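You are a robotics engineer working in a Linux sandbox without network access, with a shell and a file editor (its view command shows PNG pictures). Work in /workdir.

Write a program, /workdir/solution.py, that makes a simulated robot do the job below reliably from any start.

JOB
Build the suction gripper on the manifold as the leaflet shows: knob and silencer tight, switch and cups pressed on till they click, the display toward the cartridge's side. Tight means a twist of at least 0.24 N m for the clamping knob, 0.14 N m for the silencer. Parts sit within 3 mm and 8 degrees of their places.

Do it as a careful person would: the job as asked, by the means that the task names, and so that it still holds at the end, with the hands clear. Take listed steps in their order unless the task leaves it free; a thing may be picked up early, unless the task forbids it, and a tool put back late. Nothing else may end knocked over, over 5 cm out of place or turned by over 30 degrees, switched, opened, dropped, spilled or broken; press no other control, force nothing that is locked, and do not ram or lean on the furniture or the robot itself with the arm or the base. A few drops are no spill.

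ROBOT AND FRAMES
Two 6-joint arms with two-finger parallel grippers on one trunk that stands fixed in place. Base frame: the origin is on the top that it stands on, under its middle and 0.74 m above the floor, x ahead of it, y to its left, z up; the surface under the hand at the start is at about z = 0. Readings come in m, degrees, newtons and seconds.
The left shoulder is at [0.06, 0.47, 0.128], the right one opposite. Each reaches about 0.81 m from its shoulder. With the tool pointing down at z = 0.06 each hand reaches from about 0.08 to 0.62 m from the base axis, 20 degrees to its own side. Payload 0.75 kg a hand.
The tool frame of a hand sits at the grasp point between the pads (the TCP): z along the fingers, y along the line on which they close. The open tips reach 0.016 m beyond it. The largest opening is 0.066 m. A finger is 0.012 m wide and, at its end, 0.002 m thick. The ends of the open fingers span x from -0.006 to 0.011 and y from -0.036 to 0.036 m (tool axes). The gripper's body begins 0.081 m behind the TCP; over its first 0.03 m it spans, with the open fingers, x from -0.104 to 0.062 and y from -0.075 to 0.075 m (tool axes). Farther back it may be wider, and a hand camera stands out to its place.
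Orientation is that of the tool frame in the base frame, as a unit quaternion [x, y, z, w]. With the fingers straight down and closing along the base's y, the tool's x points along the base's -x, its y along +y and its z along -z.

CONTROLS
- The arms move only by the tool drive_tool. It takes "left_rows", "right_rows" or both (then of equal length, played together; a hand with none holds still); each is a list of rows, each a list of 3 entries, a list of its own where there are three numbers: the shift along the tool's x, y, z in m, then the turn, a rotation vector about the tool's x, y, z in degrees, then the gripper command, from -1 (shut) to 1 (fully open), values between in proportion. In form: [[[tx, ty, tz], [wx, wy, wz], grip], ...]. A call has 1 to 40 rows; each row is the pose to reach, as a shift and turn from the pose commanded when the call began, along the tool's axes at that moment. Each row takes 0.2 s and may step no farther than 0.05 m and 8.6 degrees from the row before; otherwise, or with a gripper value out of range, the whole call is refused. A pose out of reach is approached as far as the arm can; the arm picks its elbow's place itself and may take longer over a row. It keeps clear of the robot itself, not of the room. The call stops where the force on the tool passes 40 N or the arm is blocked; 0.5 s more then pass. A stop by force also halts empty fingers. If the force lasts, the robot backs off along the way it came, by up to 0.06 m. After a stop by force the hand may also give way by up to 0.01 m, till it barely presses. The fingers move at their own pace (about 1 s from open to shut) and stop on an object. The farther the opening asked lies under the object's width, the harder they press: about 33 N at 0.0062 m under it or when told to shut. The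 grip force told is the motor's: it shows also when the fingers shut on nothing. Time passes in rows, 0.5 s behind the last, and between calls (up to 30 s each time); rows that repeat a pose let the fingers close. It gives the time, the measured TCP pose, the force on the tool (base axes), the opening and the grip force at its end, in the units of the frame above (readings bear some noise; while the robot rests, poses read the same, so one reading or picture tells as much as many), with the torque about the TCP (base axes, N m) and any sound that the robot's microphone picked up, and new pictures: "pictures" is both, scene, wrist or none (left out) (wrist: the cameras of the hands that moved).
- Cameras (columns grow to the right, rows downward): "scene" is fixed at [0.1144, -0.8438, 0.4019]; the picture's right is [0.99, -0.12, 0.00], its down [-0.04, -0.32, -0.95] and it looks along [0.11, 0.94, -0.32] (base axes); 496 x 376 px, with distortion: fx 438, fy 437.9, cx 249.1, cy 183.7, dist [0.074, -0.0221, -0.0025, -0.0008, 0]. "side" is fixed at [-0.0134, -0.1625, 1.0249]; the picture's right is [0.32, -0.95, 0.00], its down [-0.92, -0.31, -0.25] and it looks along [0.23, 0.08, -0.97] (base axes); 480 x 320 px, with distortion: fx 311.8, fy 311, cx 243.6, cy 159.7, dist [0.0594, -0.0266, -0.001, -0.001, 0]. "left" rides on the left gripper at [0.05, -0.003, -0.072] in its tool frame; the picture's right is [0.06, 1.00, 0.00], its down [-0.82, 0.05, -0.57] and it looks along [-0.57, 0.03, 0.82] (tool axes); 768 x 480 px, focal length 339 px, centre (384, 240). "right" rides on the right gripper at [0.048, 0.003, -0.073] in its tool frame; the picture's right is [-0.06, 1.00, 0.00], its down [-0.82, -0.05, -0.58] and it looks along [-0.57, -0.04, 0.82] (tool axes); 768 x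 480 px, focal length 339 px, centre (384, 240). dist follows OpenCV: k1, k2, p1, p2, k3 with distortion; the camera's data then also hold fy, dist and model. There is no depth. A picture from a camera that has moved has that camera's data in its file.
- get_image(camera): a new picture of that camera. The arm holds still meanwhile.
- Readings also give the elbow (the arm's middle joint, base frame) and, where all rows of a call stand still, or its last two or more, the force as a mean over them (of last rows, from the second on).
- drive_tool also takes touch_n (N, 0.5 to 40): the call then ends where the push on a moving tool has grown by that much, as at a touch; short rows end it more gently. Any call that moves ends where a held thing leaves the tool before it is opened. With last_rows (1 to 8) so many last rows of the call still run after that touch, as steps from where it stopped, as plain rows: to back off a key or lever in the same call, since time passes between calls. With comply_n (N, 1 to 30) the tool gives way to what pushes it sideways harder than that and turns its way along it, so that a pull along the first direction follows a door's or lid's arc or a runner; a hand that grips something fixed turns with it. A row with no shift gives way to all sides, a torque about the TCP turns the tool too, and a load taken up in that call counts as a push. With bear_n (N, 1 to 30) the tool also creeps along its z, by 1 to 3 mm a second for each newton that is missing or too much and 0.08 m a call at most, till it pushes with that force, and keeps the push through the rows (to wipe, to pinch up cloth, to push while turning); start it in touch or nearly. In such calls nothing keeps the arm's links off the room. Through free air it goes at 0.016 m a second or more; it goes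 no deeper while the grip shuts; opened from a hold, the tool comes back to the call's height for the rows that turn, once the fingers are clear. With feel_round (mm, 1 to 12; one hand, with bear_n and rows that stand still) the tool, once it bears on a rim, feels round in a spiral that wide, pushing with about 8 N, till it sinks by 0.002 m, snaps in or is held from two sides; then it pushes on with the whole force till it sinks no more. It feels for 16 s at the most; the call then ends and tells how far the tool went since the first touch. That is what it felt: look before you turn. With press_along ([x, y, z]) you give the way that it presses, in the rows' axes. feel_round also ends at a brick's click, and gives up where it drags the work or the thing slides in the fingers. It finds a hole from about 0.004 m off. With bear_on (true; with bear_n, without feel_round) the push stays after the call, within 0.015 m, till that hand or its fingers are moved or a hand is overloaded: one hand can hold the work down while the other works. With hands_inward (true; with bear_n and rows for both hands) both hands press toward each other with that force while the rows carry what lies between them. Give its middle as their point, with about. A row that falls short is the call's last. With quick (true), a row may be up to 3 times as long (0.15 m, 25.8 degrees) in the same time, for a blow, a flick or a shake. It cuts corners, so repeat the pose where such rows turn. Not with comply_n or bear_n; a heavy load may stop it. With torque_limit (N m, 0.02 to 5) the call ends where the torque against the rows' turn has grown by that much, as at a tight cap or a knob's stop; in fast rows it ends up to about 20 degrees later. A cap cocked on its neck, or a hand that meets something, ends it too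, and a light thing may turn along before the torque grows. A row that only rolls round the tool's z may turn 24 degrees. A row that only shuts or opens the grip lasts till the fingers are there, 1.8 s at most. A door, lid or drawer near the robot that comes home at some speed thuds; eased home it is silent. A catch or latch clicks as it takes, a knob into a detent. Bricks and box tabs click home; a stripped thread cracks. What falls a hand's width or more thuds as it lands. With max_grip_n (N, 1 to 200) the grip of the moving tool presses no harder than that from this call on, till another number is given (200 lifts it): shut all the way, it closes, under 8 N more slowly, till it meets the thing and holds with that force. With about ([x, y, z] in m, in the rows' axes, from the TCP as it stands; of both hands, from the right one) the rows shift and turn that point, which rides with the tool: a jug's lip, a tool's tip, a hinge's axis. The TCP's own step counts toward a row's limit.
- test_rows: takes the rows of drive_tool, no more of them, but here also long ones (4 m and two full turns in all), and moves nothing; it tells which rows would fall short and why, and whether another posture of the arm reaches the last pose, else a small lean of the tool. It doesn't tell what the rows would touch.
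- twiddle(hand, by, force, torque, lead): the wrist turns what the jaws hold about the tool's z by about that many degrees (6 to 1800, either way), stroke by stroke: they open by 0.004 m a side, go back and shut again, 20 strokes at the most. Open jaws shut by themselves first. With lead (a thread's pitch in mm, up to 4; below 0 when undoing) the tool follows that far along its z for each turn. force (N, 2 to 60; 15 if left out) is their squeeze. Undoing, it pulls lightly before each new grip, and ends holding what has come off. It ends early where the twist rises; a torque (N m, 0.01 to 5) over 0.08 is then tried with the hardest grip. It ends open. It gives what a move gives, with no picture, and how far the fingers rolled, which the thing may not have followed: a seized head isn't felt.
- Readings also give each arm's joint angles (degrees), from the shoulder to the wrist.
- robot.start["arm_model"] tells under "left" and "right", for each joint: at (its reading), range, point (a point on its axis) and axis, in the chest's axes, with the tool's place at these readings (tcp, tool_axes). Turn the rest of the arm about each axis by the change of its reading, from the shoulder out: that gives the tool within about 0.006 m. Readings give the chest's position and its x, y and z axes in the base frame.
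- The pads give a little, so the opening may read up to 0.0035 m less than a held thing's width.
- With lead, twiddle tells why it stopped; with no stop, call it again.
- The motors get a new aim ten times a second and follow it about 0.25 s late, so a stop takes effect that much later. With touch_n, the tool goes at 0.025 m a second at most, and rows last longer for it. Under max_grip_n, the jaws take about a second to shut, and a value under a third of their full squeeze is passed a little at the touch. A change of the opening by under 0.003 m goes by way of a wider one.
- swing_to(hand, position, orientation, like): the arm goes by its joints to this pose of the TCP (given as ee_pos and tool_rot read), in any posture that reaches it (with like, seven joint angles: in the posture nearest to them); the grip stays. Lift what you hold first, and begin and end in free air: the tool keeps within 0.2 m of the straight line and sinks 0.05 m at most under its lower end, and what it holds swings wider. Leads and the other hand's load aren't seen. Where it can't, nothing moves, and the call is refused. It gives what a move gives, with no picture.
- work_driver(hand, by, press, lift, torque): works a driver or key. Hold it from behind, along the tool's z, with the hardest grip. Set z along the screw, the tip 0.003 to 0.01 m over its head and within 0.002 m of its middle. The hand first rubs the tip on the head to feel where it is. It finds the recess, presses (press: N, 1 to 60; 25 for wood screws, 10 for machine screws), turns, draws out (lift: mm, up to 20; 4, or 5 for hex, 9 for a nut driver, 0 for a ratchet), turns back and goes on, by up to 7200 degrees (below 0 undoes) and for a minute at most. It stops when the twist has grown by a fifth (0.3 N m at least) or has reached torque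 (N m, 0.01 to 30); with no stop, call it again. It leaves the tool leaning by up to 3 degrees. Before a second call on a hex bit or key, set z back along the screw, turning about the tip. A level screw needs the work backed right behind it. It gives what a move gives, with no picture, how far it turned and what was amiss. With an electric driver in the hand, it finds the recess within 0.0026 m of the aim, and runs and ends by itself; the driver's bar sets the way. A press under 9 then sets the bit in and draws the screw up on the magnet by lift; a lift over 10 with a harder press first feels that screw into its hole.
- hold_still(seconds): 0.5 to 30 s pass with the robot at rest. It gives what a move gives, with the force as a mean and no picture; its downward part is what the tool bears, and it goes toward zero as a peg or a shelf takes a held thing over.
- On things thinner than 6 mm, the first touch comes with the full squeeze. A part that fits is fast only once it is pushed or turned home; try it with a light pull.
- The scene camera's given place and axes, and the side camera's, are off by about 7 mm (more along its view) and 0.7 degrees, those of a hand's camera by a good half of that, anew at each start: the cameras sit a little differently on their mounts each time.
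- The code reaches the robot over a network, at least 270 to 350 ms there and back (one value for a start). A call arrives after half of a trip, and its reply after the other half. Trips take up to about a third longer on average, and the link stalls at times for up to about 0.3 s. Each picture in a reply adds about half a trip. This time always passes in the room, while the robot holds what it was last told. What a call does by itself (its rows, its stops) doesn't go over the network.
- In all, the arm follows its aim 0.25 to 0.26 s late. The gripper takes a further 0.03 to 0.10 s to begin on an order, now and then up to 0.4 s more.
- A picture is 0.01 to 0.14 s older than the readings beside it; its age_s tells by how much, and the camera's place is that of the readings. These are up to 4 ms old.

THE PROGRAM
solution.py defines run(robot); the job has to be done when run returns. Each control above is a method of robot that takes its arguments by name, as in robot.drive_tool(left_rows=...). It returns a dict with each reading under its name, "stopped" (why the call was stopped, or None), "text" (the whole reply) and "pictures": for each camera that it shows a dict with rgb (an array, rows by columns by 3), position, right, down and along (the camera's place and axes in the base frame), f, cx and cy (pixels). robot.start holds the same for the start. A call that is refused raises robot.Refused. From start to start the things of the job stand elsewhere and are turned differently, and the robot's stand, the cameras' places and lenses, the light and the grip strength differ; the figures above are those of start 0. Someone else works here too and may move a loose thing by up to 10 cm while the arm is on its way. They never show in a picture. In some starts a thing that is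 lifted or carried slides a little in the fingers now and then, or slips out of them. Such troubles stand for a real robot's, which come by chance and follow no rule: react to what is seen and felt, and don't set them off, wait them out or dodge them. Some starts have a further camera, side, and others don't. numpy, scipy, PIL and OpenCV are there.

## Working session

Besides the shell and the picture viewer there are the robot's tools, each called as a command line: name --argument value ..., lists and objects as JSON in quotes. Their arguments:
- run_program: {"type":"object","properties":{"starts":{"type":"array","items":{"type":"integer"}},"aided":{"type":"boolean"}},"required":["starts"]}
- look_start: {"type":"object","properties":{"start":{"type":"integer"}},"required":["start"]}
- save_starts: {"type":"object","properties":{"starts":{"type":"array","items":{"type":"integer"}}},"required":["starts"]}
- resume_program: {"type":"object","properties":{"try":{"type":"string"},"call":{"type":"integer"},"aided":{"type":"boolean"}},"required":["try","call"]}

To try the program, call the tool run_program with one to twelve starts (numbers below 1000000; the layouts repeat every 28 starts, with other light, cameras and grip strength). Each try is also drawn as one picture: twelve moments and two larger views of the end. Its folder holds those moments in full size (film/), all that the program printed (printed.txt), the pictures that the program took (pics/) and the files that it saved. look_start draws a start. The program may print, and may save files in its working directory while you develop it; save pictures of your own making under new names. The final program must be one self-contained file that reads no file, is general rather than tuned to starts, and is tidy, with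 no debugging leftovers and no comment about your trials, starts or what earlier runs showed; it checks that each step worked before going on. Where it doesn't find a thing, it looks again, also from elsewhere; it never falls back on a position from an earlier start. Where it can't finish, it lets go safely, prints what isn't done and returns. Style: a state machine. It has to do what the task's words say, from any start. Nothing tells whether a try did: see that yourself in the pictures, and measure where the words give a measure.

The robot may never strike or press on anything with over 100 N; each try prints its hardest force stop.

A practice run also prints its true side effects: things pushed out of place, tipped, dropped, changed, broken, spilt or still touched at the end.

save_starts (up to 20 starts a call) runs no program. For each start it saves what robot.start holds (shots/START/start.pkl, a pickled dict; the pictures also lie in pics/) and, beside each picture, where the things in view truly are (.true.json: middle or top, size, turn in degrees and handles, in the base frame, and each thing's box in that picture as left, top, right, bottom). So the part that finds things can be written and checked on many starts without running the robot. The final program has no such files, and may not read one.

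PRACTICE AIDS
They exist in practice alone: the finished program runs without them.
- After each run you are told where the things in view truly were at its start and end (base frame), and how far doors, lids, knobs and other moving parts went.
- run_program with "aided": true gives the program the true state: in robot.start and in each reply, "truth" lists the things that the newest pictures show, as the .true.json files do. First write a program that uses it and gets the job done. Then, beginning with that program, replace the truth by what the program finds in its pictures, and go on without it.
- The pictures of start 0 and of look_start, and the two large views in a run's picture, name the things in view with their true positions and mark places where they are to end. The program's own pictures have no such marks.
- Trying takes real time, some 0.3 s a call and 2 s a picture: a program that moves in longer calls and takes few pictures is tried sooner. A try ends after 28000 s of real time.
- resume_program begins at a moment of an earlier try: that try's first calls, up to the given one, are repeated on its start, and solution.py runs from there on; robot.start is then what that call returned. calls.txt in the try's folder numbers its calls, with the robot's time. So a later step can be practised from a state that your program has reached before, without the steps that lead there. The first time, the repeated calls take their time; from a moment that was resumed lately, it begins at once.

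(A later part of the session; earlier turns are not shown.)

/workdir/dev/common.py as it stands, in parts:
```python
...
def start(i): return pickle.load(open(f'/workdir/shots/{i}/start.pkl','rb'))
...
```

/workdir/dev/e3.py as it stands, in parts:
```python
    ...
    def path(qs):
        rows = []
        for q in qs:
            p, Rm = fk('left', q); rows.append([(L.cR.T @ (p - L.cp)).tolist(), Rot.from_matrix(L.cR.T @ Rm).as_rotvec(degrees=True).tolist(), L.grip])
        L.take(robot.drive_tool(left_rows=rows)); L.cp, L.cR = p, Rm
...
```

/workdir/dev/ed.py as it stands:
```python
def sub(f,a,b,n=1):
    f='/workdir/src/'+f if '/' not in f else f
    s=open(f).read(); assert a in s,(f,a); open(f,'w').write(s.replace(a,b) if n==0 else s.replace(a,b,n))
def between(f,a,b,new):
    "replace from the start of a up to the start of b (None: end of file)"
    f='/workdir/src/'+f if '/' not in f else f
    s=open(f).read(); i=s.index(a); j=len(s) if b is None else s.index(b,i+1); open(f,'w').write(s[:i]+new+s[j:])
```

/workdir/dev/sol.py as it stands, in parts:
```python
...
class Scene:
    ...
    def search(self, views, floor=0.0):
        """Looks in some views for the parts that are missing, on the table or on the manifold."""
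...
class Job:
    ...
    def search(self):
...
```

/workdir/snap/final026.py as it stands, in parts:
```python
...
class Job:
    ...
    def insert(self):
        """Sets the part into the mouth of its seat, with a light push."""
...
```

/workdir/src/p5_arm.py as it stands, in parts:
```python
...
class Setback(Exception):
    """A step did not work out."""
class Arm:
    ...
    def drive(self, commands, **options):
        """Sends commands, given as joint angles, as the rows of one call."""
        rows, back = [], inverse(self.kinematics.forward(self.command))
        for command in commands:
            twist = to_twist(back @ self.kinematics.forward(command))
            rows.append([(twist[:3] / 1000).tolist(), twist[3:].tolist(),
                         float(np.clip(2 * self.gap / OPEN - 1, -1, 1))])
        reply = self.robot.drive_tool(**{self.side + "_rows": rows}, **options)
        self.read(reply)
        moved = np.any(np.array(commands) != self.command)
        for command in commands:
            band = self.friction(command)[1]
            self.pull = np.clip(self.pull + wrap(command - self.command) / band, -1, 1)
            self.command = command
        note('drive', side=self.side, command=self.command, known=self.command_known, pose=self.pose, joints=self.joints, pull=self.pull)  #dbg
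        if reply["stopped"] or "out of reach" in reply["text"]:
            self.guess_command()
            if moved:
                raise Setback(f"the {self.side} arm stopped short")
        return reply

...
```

run_program --starts '[142,137]' --aided true

```text
start 142: the program ran to its end; ended at 1414 s after 729 calls; force stops 0; side effects: none; picture: runs/027_start142/film.png
truly, at the start (base frame, m): ejector cartridge middle [0.246, 0.332, 0.017], turned 81.0 degrees; cross plate middle [0.46, 0.344, 0.006], turned 78.0 degrees; spring plunger middle [0.251, 0.086, 0.025], turned 67.0 degrees; spring plunger middle [0.144, 0.202, 0.025], turned -128.0 degrees; spring plunger middle [0.107, -0.303, 0.025], turned -46.0 degrees; spring plunger middle [0.424, -0.119, 0.025], turned -152.0 degrees; clamping knob middle [0.089, 0.101, 0.014], turned -176.0 degrees; silencer middle [0.282, 0.485, 0.033], turned -41.0 degrees; vacuum switch middle [0.114, 0.026, 0.022], turned -95.0 degrees; suction cup middle [0.422, 0.21, 0.013], turned -17.0 degrees; suction cup middle [0.245, -0.286, 0.013], turned -131.0 degrees; suction cup middle [0.193, 0.044, 0.013], turned 49.0 degrees; suction cup middle [0.221, -0.161, 0.013], turned -59.0 degrees; fittings holder middle [0.177, 0.325, 0.012], turned -77.0 degrees; plunger holder middle [0.29, -0.14, 0.008], turned -90.0 degrees
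truly, at the end (base frame, m): ejector cartridge middle [0.31, 0.1, 0.039], turned -90.0 degrees; cross plate middle [0.33, 0.1, 0.064], turned 45.0 degrees; spring plunger middle [0.378, 0.149, 0.082], turned 126.0 degrees; spring plunger middle [0.378, 0.053, 0.082], turned -72.0 degrees; spring plunger middle [0.282, 0.052, 0.082], turned 163.0 degrees; spring plunger middle [0.282, 0.149, 0.082], turned -123.0 degrees; clamping knob middle [0.33, 0.1, 0.084], turned 62.0 degrees; silencer middle [0.33, 0.047, 0.083], turned -102.0 degrees; vacuum switch middle [0.33, 0.153, 0.071], turned -90.0 degrees; suction cup middle [0.282, 0.149, 0.112], turned -3.0 degrees; suction cup middle [0.282, 0.052, 0.112], turned -132.0 degrees; suction cup middle [0.378, 0.149, 0.112], turned 78.0 degrees; suction cup middle [0.378, 0.053, 0.112], turned -75.0 degrees; fittings holder middle [0.177, 0.325, 0.012], turned -77.0 degrees; plunger holder middle [0.29, -0.14, 0.008], turned -90.0 degrees
Setback: the switch is not where it was.

start 137: the program ran to its end; ended at 1408 s after 745 calls; force stops 0; side effects: none; picture: runs/027_start137/film.png
truly, at the start (base frame, m): ejector cartridge middle [0.425, 0.163, 0.01], turned 32.0 degrees; cross plate middle [0.442, 0.265, 0.006], turned -76.0 degrees; spring plunger middle [0.47, -0.199, 0.025], turned 154.0 degrees; spring plunger middle [0.274, -0.099, 0.025], turned -17.0 degrees; spring plunger middle [0.531, 0.088, 0.025], turned 151.0 degrees; spring plunger middle [0.413, -0.212, 0.025], turned 145.0 degrees; clamping knob middle [0.497, -0.066, 0.014], turned 11.0 degrees; silencer middle [0.158, 0.126, 0.033], turned 47.0 degrees; vacuum switch middle [0.152, 0.378, 0.022],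 turned 119.0 degrees; suction cup middle [0.207, -0.157, 0.013], turned -135.0 degrees; suction cup middle [0.212, 0.083, 0.013], turned -172.0 degrees; suction cup middle [0.24, -0.337, 0.013], turned 150.0 degrees; suction cup middle [0.524, -0.144, 0.013], turned -99.0 degrees; fittings holder middle [0.24, 0.285, 0.012], turned -90.0 degrees; plunger holder middle [0.34, -0.19, 0.008], turned -90.0 degrees; leaflet middle [0.662, 0.151, 0.133], turned -90.0 degrees
truly, at the end (base frame, m): ejector cartridge middle [0.36, 0.05, 0.039], turned -89.0 degrees; cross plate middle [0.38, 0.05, 0.064], turned -135.0 degrees; spring plunger middle [0.429, 0.002, 0.082], turned 138.0 degrees; spring plunger middle [0.428, 0.098, 0.082], turned 10.0 degrees; spring plunger middle [0.332, 0.098, 0.082], turned 119.0 degrees; spring plunger middle [0.332, 0.002, 0.082], turned 143.0 degrees; clamping knob middle [0.38, 0.05, 0.084], turned 15.0 degrees; silencer middle [0.38, -0.003, 0.083], turned 29.0 degrees; vacuum switch middle [0.38, 0.103, 0.071], turned -90.0 degrees; suction cup middle [0.332, 0.098, 0.112], turned -121.0 degrees; suction cup middle [0.428, 0.098, 0.112], turned -144.0 degrees; suction cup middle [0.332, 0.002, 0.112], turned 134.0 degrees; suction cup middle [0.429, 0.002, 0.112], turned -85.0 degrees; fittings holder middle [0.24, 0.285, 0.012], turned -90.0 degrees; plunger holder middle [0.34, -0.19, 0.008], turned -90.0 degrees
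```

```bash
cd /workdir && sed -n 114,145p runs/026_start142/calls.txt | tr '\n' ';'; echo; grep -n "STATE\|PLAN" runs/027_start142/dbg.txt | sed -n 1,40p | cut -c1-200; grep TIGHT runs/027_*/dbg.txt | cut -c1-220; cat > solution.py <<'E'
def run(robot):
    print(robot.start["stopped"], "|", [l for l in robot.start["text"].splitlines() if "reach" in l or "stop" in l or l.startswith("left")])
E
```

```text
114 274.1 s drive_tool;115 275.5 s drive_tool;116 276.6 s swing_to;117 280.7 s drive_tool;118 281.7 s drive_tool;119 283.8 s drive_tool;120 285.9 s drive_tool;121 286.9 s drive_tool;122 289.1 s drive_tool;123 290.1 s drive_tool;124 291.4 s drive_tool;125 293.0 s drive_tool;126 294.1 s drive_tool;127 296.4 s drive_tool;128 299.4 s drive_tool;129 300.6 s drive_tool;130 302.3 s drive_tool;131 303.7 s drive_tool;132 304.8 s swing_to;133 306.2 s drive_tool;134 311.1 s drive_tool;135 312.2 s drive_tool;136 315.9 s drive_tool;137 316.9 s drive_tool;138 321.0 s drive_tool;139 322.1 s drive_tool;140 326.0 s drive_tool;141 327.0 s drive_tool;142 335.8 s drive_tool;143 337.3 s drive_tool;144 338.4 s swing_to;145 343.7 s drive_tool;
1:[0 0s] STATE survey None
2:[50 103s] STATE calibrate None
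5:[88 194s] STATE search None
24:[88 194s] STATE choose None
25:[88 194s] PLAN cup right seat None cost 7.05 [ 0. 72.  0.  0.] from [193.39  42.61  13.38] to [204. -90.   0.]
26:[88 194s] STATE reach cup
30:[96 240s] STATE grasp cup
40:[104 250s] STATE carry cup
41:[106 256s] STATE set_down cup
47:[111 262s] STATE release cup
50:[114 268s] STATE check cup
53:[116 270s] STATE choose cup
54:[116 270s] PLAN plunger left seat None cost 7.07 [ 0.   72.    0.02  0.  ] from [252.38  84.14  24.88] to [140. -46.   0.]
55:[116 270s] STATE reach plunger
59:[124 288s] STATE grasp plunger
70:[133 300s] STATE carry plunger
71:[135 305s] STATE set_down plunger
77:[139 311s] STATE release plunger
80:[142 316s] STATE check plunger
83:[144 319s] STATE choose plunger
84:[144 319s] PLAN cartridge left seat 0 cost 4.21 [-67.5   46.     2.15   2.06] from [250.19 329.15  17.42] to [349.05  96.22  39.3 ]
85:[144 319s] STATE reach cartridge
89:[151 334s] STATE grasp cartridge
96:[156 342s] STATE carry cartridge
97:[159 353s] STATE align cartridge
123:[178 377s] STATE insert cartridge
125:[179 378s] STATE slide cartridge
130:[183 384s] STATE press cartridge
133:[185 386s] STATE release cartridge
136:[188 391s] STATE check cartridge
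142:[196 408s] STATE choose cartridge
143:[196 408s] PLAN cross plate left seat 0 cost 1.83 [ 7.5  11.    0.52  1.31] from [465.05 338.51   6.57] to [331.05  96.47  58.  ]
144:[196 408s] STATE reach cross plate
148:[203 422s] STATE grasp cross plate
155:[208 429s] STATE carry cross plate
156:[210 435s] STATE align cross plate
167:[215 443s] STATE insert cross plate
169:[216 444s] STATE press cross plate
171:[217 446s] STATE release cross plate
174:[220 450s] STATE check cross plate
runs/027_start137/dbg.txt:[314 643s] TIGHT knob [0.   0.   0.18 0.17 0.2  0.17 0.13 0.09 0.14 0.26 0.29 0.34 0.38 0.37 0.42] 1545.41
runs/027_start137/dbg.txt:[414 840s] TIGHT silencer [0.   0.   0.19 0.25 0.27 0.24 0.26 0.26 0.24 0.23 0.2  0.2  0.22 0.19 0.27 0.25 0.31 0.29] 1545.51
runs/027_start142/dbg.txt:[292 612s] TIGHT knob [0.   0.   0.16 0.2  0.28 0.3  0.3  0.45 0.48] 1532.9
runs/027_start142/dbg.txt:[362 762s] TIGHT silencer [0.   0.   0.23 0.23 0.27 0.26 0.27 0.41] 1536.81
```

resume_program --try "026_start142" --call 128

```text
start 142: the program ran to its end; ended at 300 s after 0 calls; force stops 0; side effects: none; picture: runs/028_start142/film.png
truly, at the start (base frame, m): ejector cartridge middle [0.246, 0.332, 0.017], turned 81.0 degrees; cross plate middle [0.46, 0.344, 0.006], turned 78.0 degrees; spring plunger middle [0.251, 0.086, 0.025], turned 67.0 degrees; spring plunger middle [0.144, 0.202, 0.025], turned -128.0 degrees; spring plunger middle [0.107, -0.303, 0.025], turned -46.0 degrees; spring plunger middle [0.424, -0.119, 0.025], turned -152.0 degrees; clamping knob middle [0.089, 0.101, 0.014], turned -176.0 degrees; silencer middle [0.282, 0.485, 0.033], turned -41.0 degrees; vacuum switch middle [0.114, 0.026, 0.022], turned -95.0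 degrees; suction cup middle [0.422, 0.21, 0.013], turned -17.0 degrees; suction cup middle [0.245, -0.286, 0.013], turned -131.0 degrees; suction cup middle [0.193, 0.044, 0.013], turned 49.0 degrees; suction cup middle [0.221, -0.161, 0.013], turned -59.0 degrees; fittings holder middle [0.177, 0.325, 0.012], turned -77.0 degrees; plunger holder middle [0.29, -0.14, 0.008], turned -90.0 degrees
truly, at the end (base frame, m): ejector cartridge middle [0.246, 0.332, 0.017], turned 81.0 degrees; cross plate middle [0.46, 0.344, 0.006], turned 78.0 degrees; spring plunger middle [0.167, 0.096, 0.008], turned 54.0 degrees; spring plunger middle [0.144, 0.202, 0.025], turned -128.0 degrees; spring plunger middle [0.107, -0.303, 0.025], turned -46.0 degrees; spring plunger middle [0.424, -0.119, 0.025], turned -152.0 degrees; clamping knob middle [0.089, 0.101, 0.014], turned -176.0 degrees; silencer middle [0.282, 0.485, 0.033], turned -41.0 degrees; vacuum switch middle [0.114, 0.026, 0.022], turned -95.0 degrees; suction cup middle [0.422, 0.21, 0.013], turned -17.0 degrees; suction cup middle [0.245, -0.286, 0.013], turned -131.0 degrees; suction cup middle [0.2, -0.088, 0.013], turned 49.0 degrees; suction cup middle [0.221, -0.161, 0.013], turned -59.0 degrees; plunger holder middle [0.29, -0.14, 0.008], turned -90.0 degrees; fittings holder middle [0.177, 0.325, 0.012], turned -77.0 degrees
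stopped in row 11 (left hand): the held thing left the tool; the commanded pose is now the measured one | ['left_ee_pos: [0.1425, -0.0334, 0.1732]', 'left_tool_rot: [0.607, 0.794, 0.009, -0.009]', 'left_wrist_force: [0.1, 2.6, -0.9]', 'left_wrist_torque: [-0.06, -0.03, 0.02]', 'left_opening: 0.0', 'left_finger_force: 25.0', 'left_joint angles: [80.7, 33.8, 0.0, 50.7, -0.1, 97.0, 5.8]', 'left_elbow: [0.0949, 0.256, 0.3442]', "left joints allow a turn about the tool's z of: [180.0, -170.0]", 'stopped in row 11 (left hand): the held thing left the tool; the commanded pose is now the measured one']
```

```bash
cd /workdir; awk -F'[][ ]' '$2>=366 && $2<=415' runs/027_start137/dbg.txt | grep -v steer | cut -c1-170; python3 - <<'E'
import glob,re,numpy as np
np.set_printoptions(precision=2,suppress=True,linewidth=200)
for kind in ('silencer','knob'):
  print(kind)
  for f in sorted(glob.glob('/workdir/runs/02[157]_*/dbg.txt')):
    ys=[]
    for l in open(f):
        if 'STATE tighten' in l: ys=[]
        m=re.search(r'YAW \[(.+?)\]',l)
        if m: ys.append(float(m.group(1).split(',')[0]))
        if 'TIGHT '+kind in l: print(f.split('/')[3],ys,re.sub(r'\s+',' ',l.split(kind)[1].strip())[7:])
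E
```

```text
[367 742s]   regrip 23.2 0.33
[367 742s] STATE screw silencer
[369 752s]   roll 279.31 139.7 [382.8   -7.9  104.16] T 0.04 F [ 0.2 -0.9 -0.1] 23.5
[371 756s]   roll -280.11 -139.9 [382.87  -7.82 107.85] T 0.02 F [-2.2 -3.2  0. ] 38.6
[372 758s]   regrip 23.8 0.15
[372 758s] STATE screw silencer
[374 767s]   roll 280 139.6 [383.02  -7.49 106.64] T 0.05 F [-2.2 -3.4 -7.7] 23.8
[376 772s]   roll -280.0 -139.8 [383.66  -7.84 105.74] T -0.01 F [4.5 6.  0.4] 38.6
[378 775s]   regrip 23.5 0.33
[378 775s] STATE screw silencer
[380 784s]   roll 280 139.4 [383.2   -8.3  105.66] T 0.04 F [-2.1 -4.1  1.5] 23.5
[382 789s]   roll -280.1 -139.9 [382.75  -8.14 104.36] T 0.01 F [3.3 4.5 1.2] 38.6
[383 790s]   regrip 23.8 0.55
[383 790s] STATE screw silencer
[385 800s]   roll 280 139.7 [383.1   -8.59 105.97] T 0.08 F [5.3 8.3 3.6] 23.8
[387 804s]   roll -280.0 -139.8 [382.65  -9.22 106.09] T -0.01 F [-3.4 -5.6 -2.4] 38.6
[389 807s]   regrip 23.5 0.31
[389 807s] STATE screw silencer
[391 814s]    >> drive_tool stopped in row 24 (right hand): the torque grew by the amount asked; the commanded pose is now the measured one
[391 814s]   roll 280 29.8 [382.32  -8.   105.16] T -0.21 F [-2.6 -2.5  0.1] 23.8
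[393 818s]   roll -134.94 -106.2 [382.35  -8.66 100.59] T -0.01 F [3.9 7.4 1. ] 38.6
[396 821s]   regrip 23.5 0.44
[396 821s] STATE tighten silencer
[398 823s] YAW [37.0]
[399 825s]   roll 2.5 -106.4 [382.78  -8.23 107.86] T 0.19 F [5.7 8.1 6.5] 23.5
[400 826s]   roll 2.5 -104.4 [382.38  -8.12 107.97] T 0.25 F [-3.8 -5.9 -0.2] 23.5
[401 827s]   roll 2.5 -102.0 [382.19  -7.72 107.75] T 0.27 F [6.1 8.  6.9] 23.5
[402 828s]   roll 2.5 -99.7 [381.99  -7.72 107.76] T 0.24 F [-3.9 -4.6 -0.5] 23.5
[403 829s]   roll 2.5 -96.9 [381.89  -7.62 107.76] T 0.26 F [-3.9 -5.4 -0.4] 23.5
[404 830s]   roll 2.5 -94.7 [381.89  -7.52 107.75] T 0.26 F [5.5 8.  7. ] 23.5
[405 831s]   roll 2.5 -92.3 [381.59  -7.42 107.75] T 0.24 F [-3.1 -4.7  0.5] 23.8
[406 832s]   roll 2.5 -89.3 [381.11  -7.01 107.75] T 0.23 F [-2.6 -2.8 -1.4] 23.8
[407 833s]   roll 2.5 -87.0 [380.92  -6.51 107.85] T 0.2 F [-3.3 -4.4  0. ] 23.8
[408 834s]   roll 2.5 -84.3 [380.82  -6.21 107.85] T 0.2 F [1.8 4.  0.6] 23.8
[409 835s]   roll 2.5 -81.8 [380.53  -5.81 107.64] T 0.22 F [ 3.   4.  -0.6] 23.5
[410 836s]   roll 2.5 -79.2 [380.23  -5.4  107.54] T 0.19 F [3.1 5.4 0.5] 23.5
[411 837s]   roll 2.5 -77.1 [380.04  -5.1  107.54] T 0.27 F [ 2.9  4.2 -0.4] 23.5
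[412 838s]   roll 2.5 -74.7 [380.14  -4.81 107.43] T 0.25 F [ 6.9 12.2  6.1] 23.5
[413 839s]   roll 2.5 -72.7 [380.14  -4.6  107.42] T 0.31 F [ 7.3 10.3  3.1] 23.5
[414 840s]   roll 2.5 -69.8 [380.24  -4.31 107.11] T 0.29 F [ 7.3 12.3  6.7] 23.8
[414 840s] TIGHT silencer [0.   0.   0.19 0.25 0.27 0.24 0.26 0.26 0.24 0.23 0.2  0.2  0.22 0.19 0.27 0.25 0.31 0.29] 1545.51
[414 840s] STATE release silencer
[415 842s] eased [ 2.27  3.98  3.31 -0.18 -0.35 64.61] F [4.9 7.3 7.3] open 23.8
silencer
021_start112 [50.0] 0.09 0.23 0.23 0.24 0.27 0.28 0.42] 7
021_start113 [102.0] 0.09 0.21 0.2 0.26 0.25 0.29 0.31] 7
021_start114 [-104.0] 0.14 0.22 0.24 0.25 0.28 0.28 0.19 0.34 0.37] 7
021_start115 [87.0] 0.14 0.23 0.26 0.26 0.23 0.26 0.31 0.35] 7
021_start117 [37.0] 0.21 0.23 0.22 0.27 0.28 0.28 0.29] 7
021_start125 [-46.0] 0.11 0.21 0.23 0.24 0.19 0.28 0.35 0.33] 7
021_start127 [63.0] 0.13 0.23 0.22 0.23 0.25 0.27 0.27 0.31] 7
021_start128 [118.0] 0.14 0.23 0.25 0.27 0.28 0.37] 7
021_start131 [160.0] 0.11 0.2 0.22 0.24 0.2 0.23 0.18 0.25 0.3 0.26 0.24 0.35] 7
021_start132 [69.0] 0.13 0.21 0.25 0.24 0.23 0.28 0.28 0.3 ] 7
021_start134 [151.0] 0.18 0.24 0.29 0.22 0.25 0.32 0.39] 7
025_start116 [76.0] 0.13 0.19 0.23 0.23 0.29 0.26 0.39] 1544.0
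025_start118 [-37.0] 0.13 0.19 0.22 0.21 0.19 0.25 0.22 0.27 0.25 0.27 0.34] 1536.67
025_start119 [-66.0] 0.04 0.22 0.25 0.26 0.26 0.38] 1544.9
025_start120 [-34.0] 0.13 0.23 0.2 0.24 0.26 0.24 0.38] 1548.0
025_start121 [-120.0] 0.1 0.23 0.19 0.23 0.24 0.27 0.29 0.29] 1530.8
025_start122 [-18.0] 0.2 0.2 0.25 0.24 0.25 0.28 0.44] 1536.3
025_start123 [-38.0] 0.19 0.24 0.25 0.23 0.26 0.25 0.26 0.38] 1532.83
025_start124 [76.0] 0.14 0.2 0.27 0.26 0.27 0.24 0.25 0.23 0.27 0.28 0.34] 1541.61
025_start126 [67.0] 0.11 0.2 0.18 0.24 0.31 0.28 0.28] 1528.6
025_start129 [131.0] 0.11 0.26 0.28 0.23 0.22 0.15 0.19 0.24 0.3 0.32] 1535.49
025_start130 [-116.0] 0.14 0.2 0.23 0.29 0.31 0.24] 1526.69
025_start162 [155.0] 0.16 0.18 0.23 0.22 0.24 0.27 0.26 0.33] 1540.1
027_start137 [37.0] 0.19 0.25 0.27 0.24 0.26 0.26 0.24 0.23 0.2 0.2 0.22 0.19 0.27 0.25 0.31 0.29] 1545.51
027_start142 [-91.0] 0.23 0.23 0.27 0.26 0.27 0.41] 1536.81
knob
021_start112 [24.0] 0.19 0.19 0.27 0.28 0.26 0.3 0.4 0.46] 7
021_start113 [-56.0] 0.21 0.24 0.32 0.34 0.37 0.43 0.51] 8
021_start114 [18.0] 0.16 0.24 0.3 0.33 0.38 0.51] 7
021_start115 [-76.0] 0.19 0.29 0.33 0.4 0.43] 24
021_start117 [10.0] 0.12 0.21 0.25 0.27 0.3 0.36 0.41 0.41] 1
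021_start125 [131.0] 0.18 0.21 0.24 0.3 0.38 0.39 0.53] 20
021_start127 [-94.0] 0.18 0.22 0.32 0.38 0.46] 7
021_start128 [55.0] 0.21 0.24 0.29 0.37 0.45 0.51] 7
021_start131 [169.0] 0.15 0.2 0.25 0.24 0.29 0.24 0.18 0.15 0.11 0.18 0.31 0.37 0.38 0.44] 7
021_start132 [118.0] 0.11 0.14 0.2 0.29 0.32 0.41 0.49] 17
021_start134 [144.0] 0.25 0.23 0.29 0.2 0.16 0.26 0.28 0.39 0.38 0.47] 7
025_start116 [-15.0] 0.19 0.21 0.31 0.34 0.41 0.44] 1530.09
025_start118 [-156.0] 0.17 0.24 0.3 0.26 0.18 0.11 0.22 0.28 0.32 0.33 0.35 0.44 0.48] 1533.7
025_start119 [74.0] 0.18 0.22 0.17 0.24 0.3 0.2 0.29 0.38 0.4 0.38] 1545.36
025_start120 [-180.0] 0.21 0.22 0.31 0.36 0.42 0.51] 1544.62
025_start121 [145.0] 0.17 0.31 0.36 0.44 0.58] 1527.72
025_start122 [65.0] 0.17 0.23 0.23 0.27 0.33 0.38 0.46] 1533.36
025_start123 [-60.0] 0.18 0.22 0.28 0.33 0.42 0.47] 1544.48
025_start124 [139.0] 0.13 0.2 0.17 0.21 0.27 0.14 0.16 0.11 0.22 0.29 0.36 0.39 0.44] 1538.74
025_start126 [-124.0] 0.16 0.23 0.28 0.38 0.42 0.49] 1540.1
025_start129 [-15.0] 0.11 0.16 0.07 0.16 0.19 0.2 0.26 0.29 0.3 0.37 0.4 0.47] 1828.3
025_start130 [26.0] 0.22 0.32 0.29 0.39 0.45 0.54] 1536.86
025_start162 [146.0] 0.16 0.17 0.14 0.2 0.27 0.29 0.34 0.39 0.41 0.43] 1536.94
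027_start137 [27.0] 0.18 0.17 0.2 0.17 0.13 0.09 0.14 0.26 0.29 0.34 0.38 0.37 0.42] 1545.41
027_start142 [75.0] 0.16 0.2 0.28 0.3 0.3 0.45 0.48] 1532.9
```

```bash
cd /workdir && grep -oh "heard: [a-z ,]*" runs/02[157]_*/dbg.txt | sort | uniq -c; python3 - <<'E'
import sys; sys.path.insert(0,'dev')
from ed import *
sub('p5_arm.py','raise Setback(f"the {self.side} arm stopped short")','raise Setback(reply["stopped"] or f"the {self.side} arm fell short of a pose")')
E
python3 dev/build.py final; awk 'length>100' solution.py; diff snap/final026.py solution.py; cp solution.py snap/final029.py; cp -r src snap/src029
```

```text
    120 heard: snap
1943 lines
906c906
<                 raise Setback(f"the {self.side} arm stopped short")
---
>                 raise Setback(reply["stopped"] or f"the {self.side} arm fell short of a pose")
```

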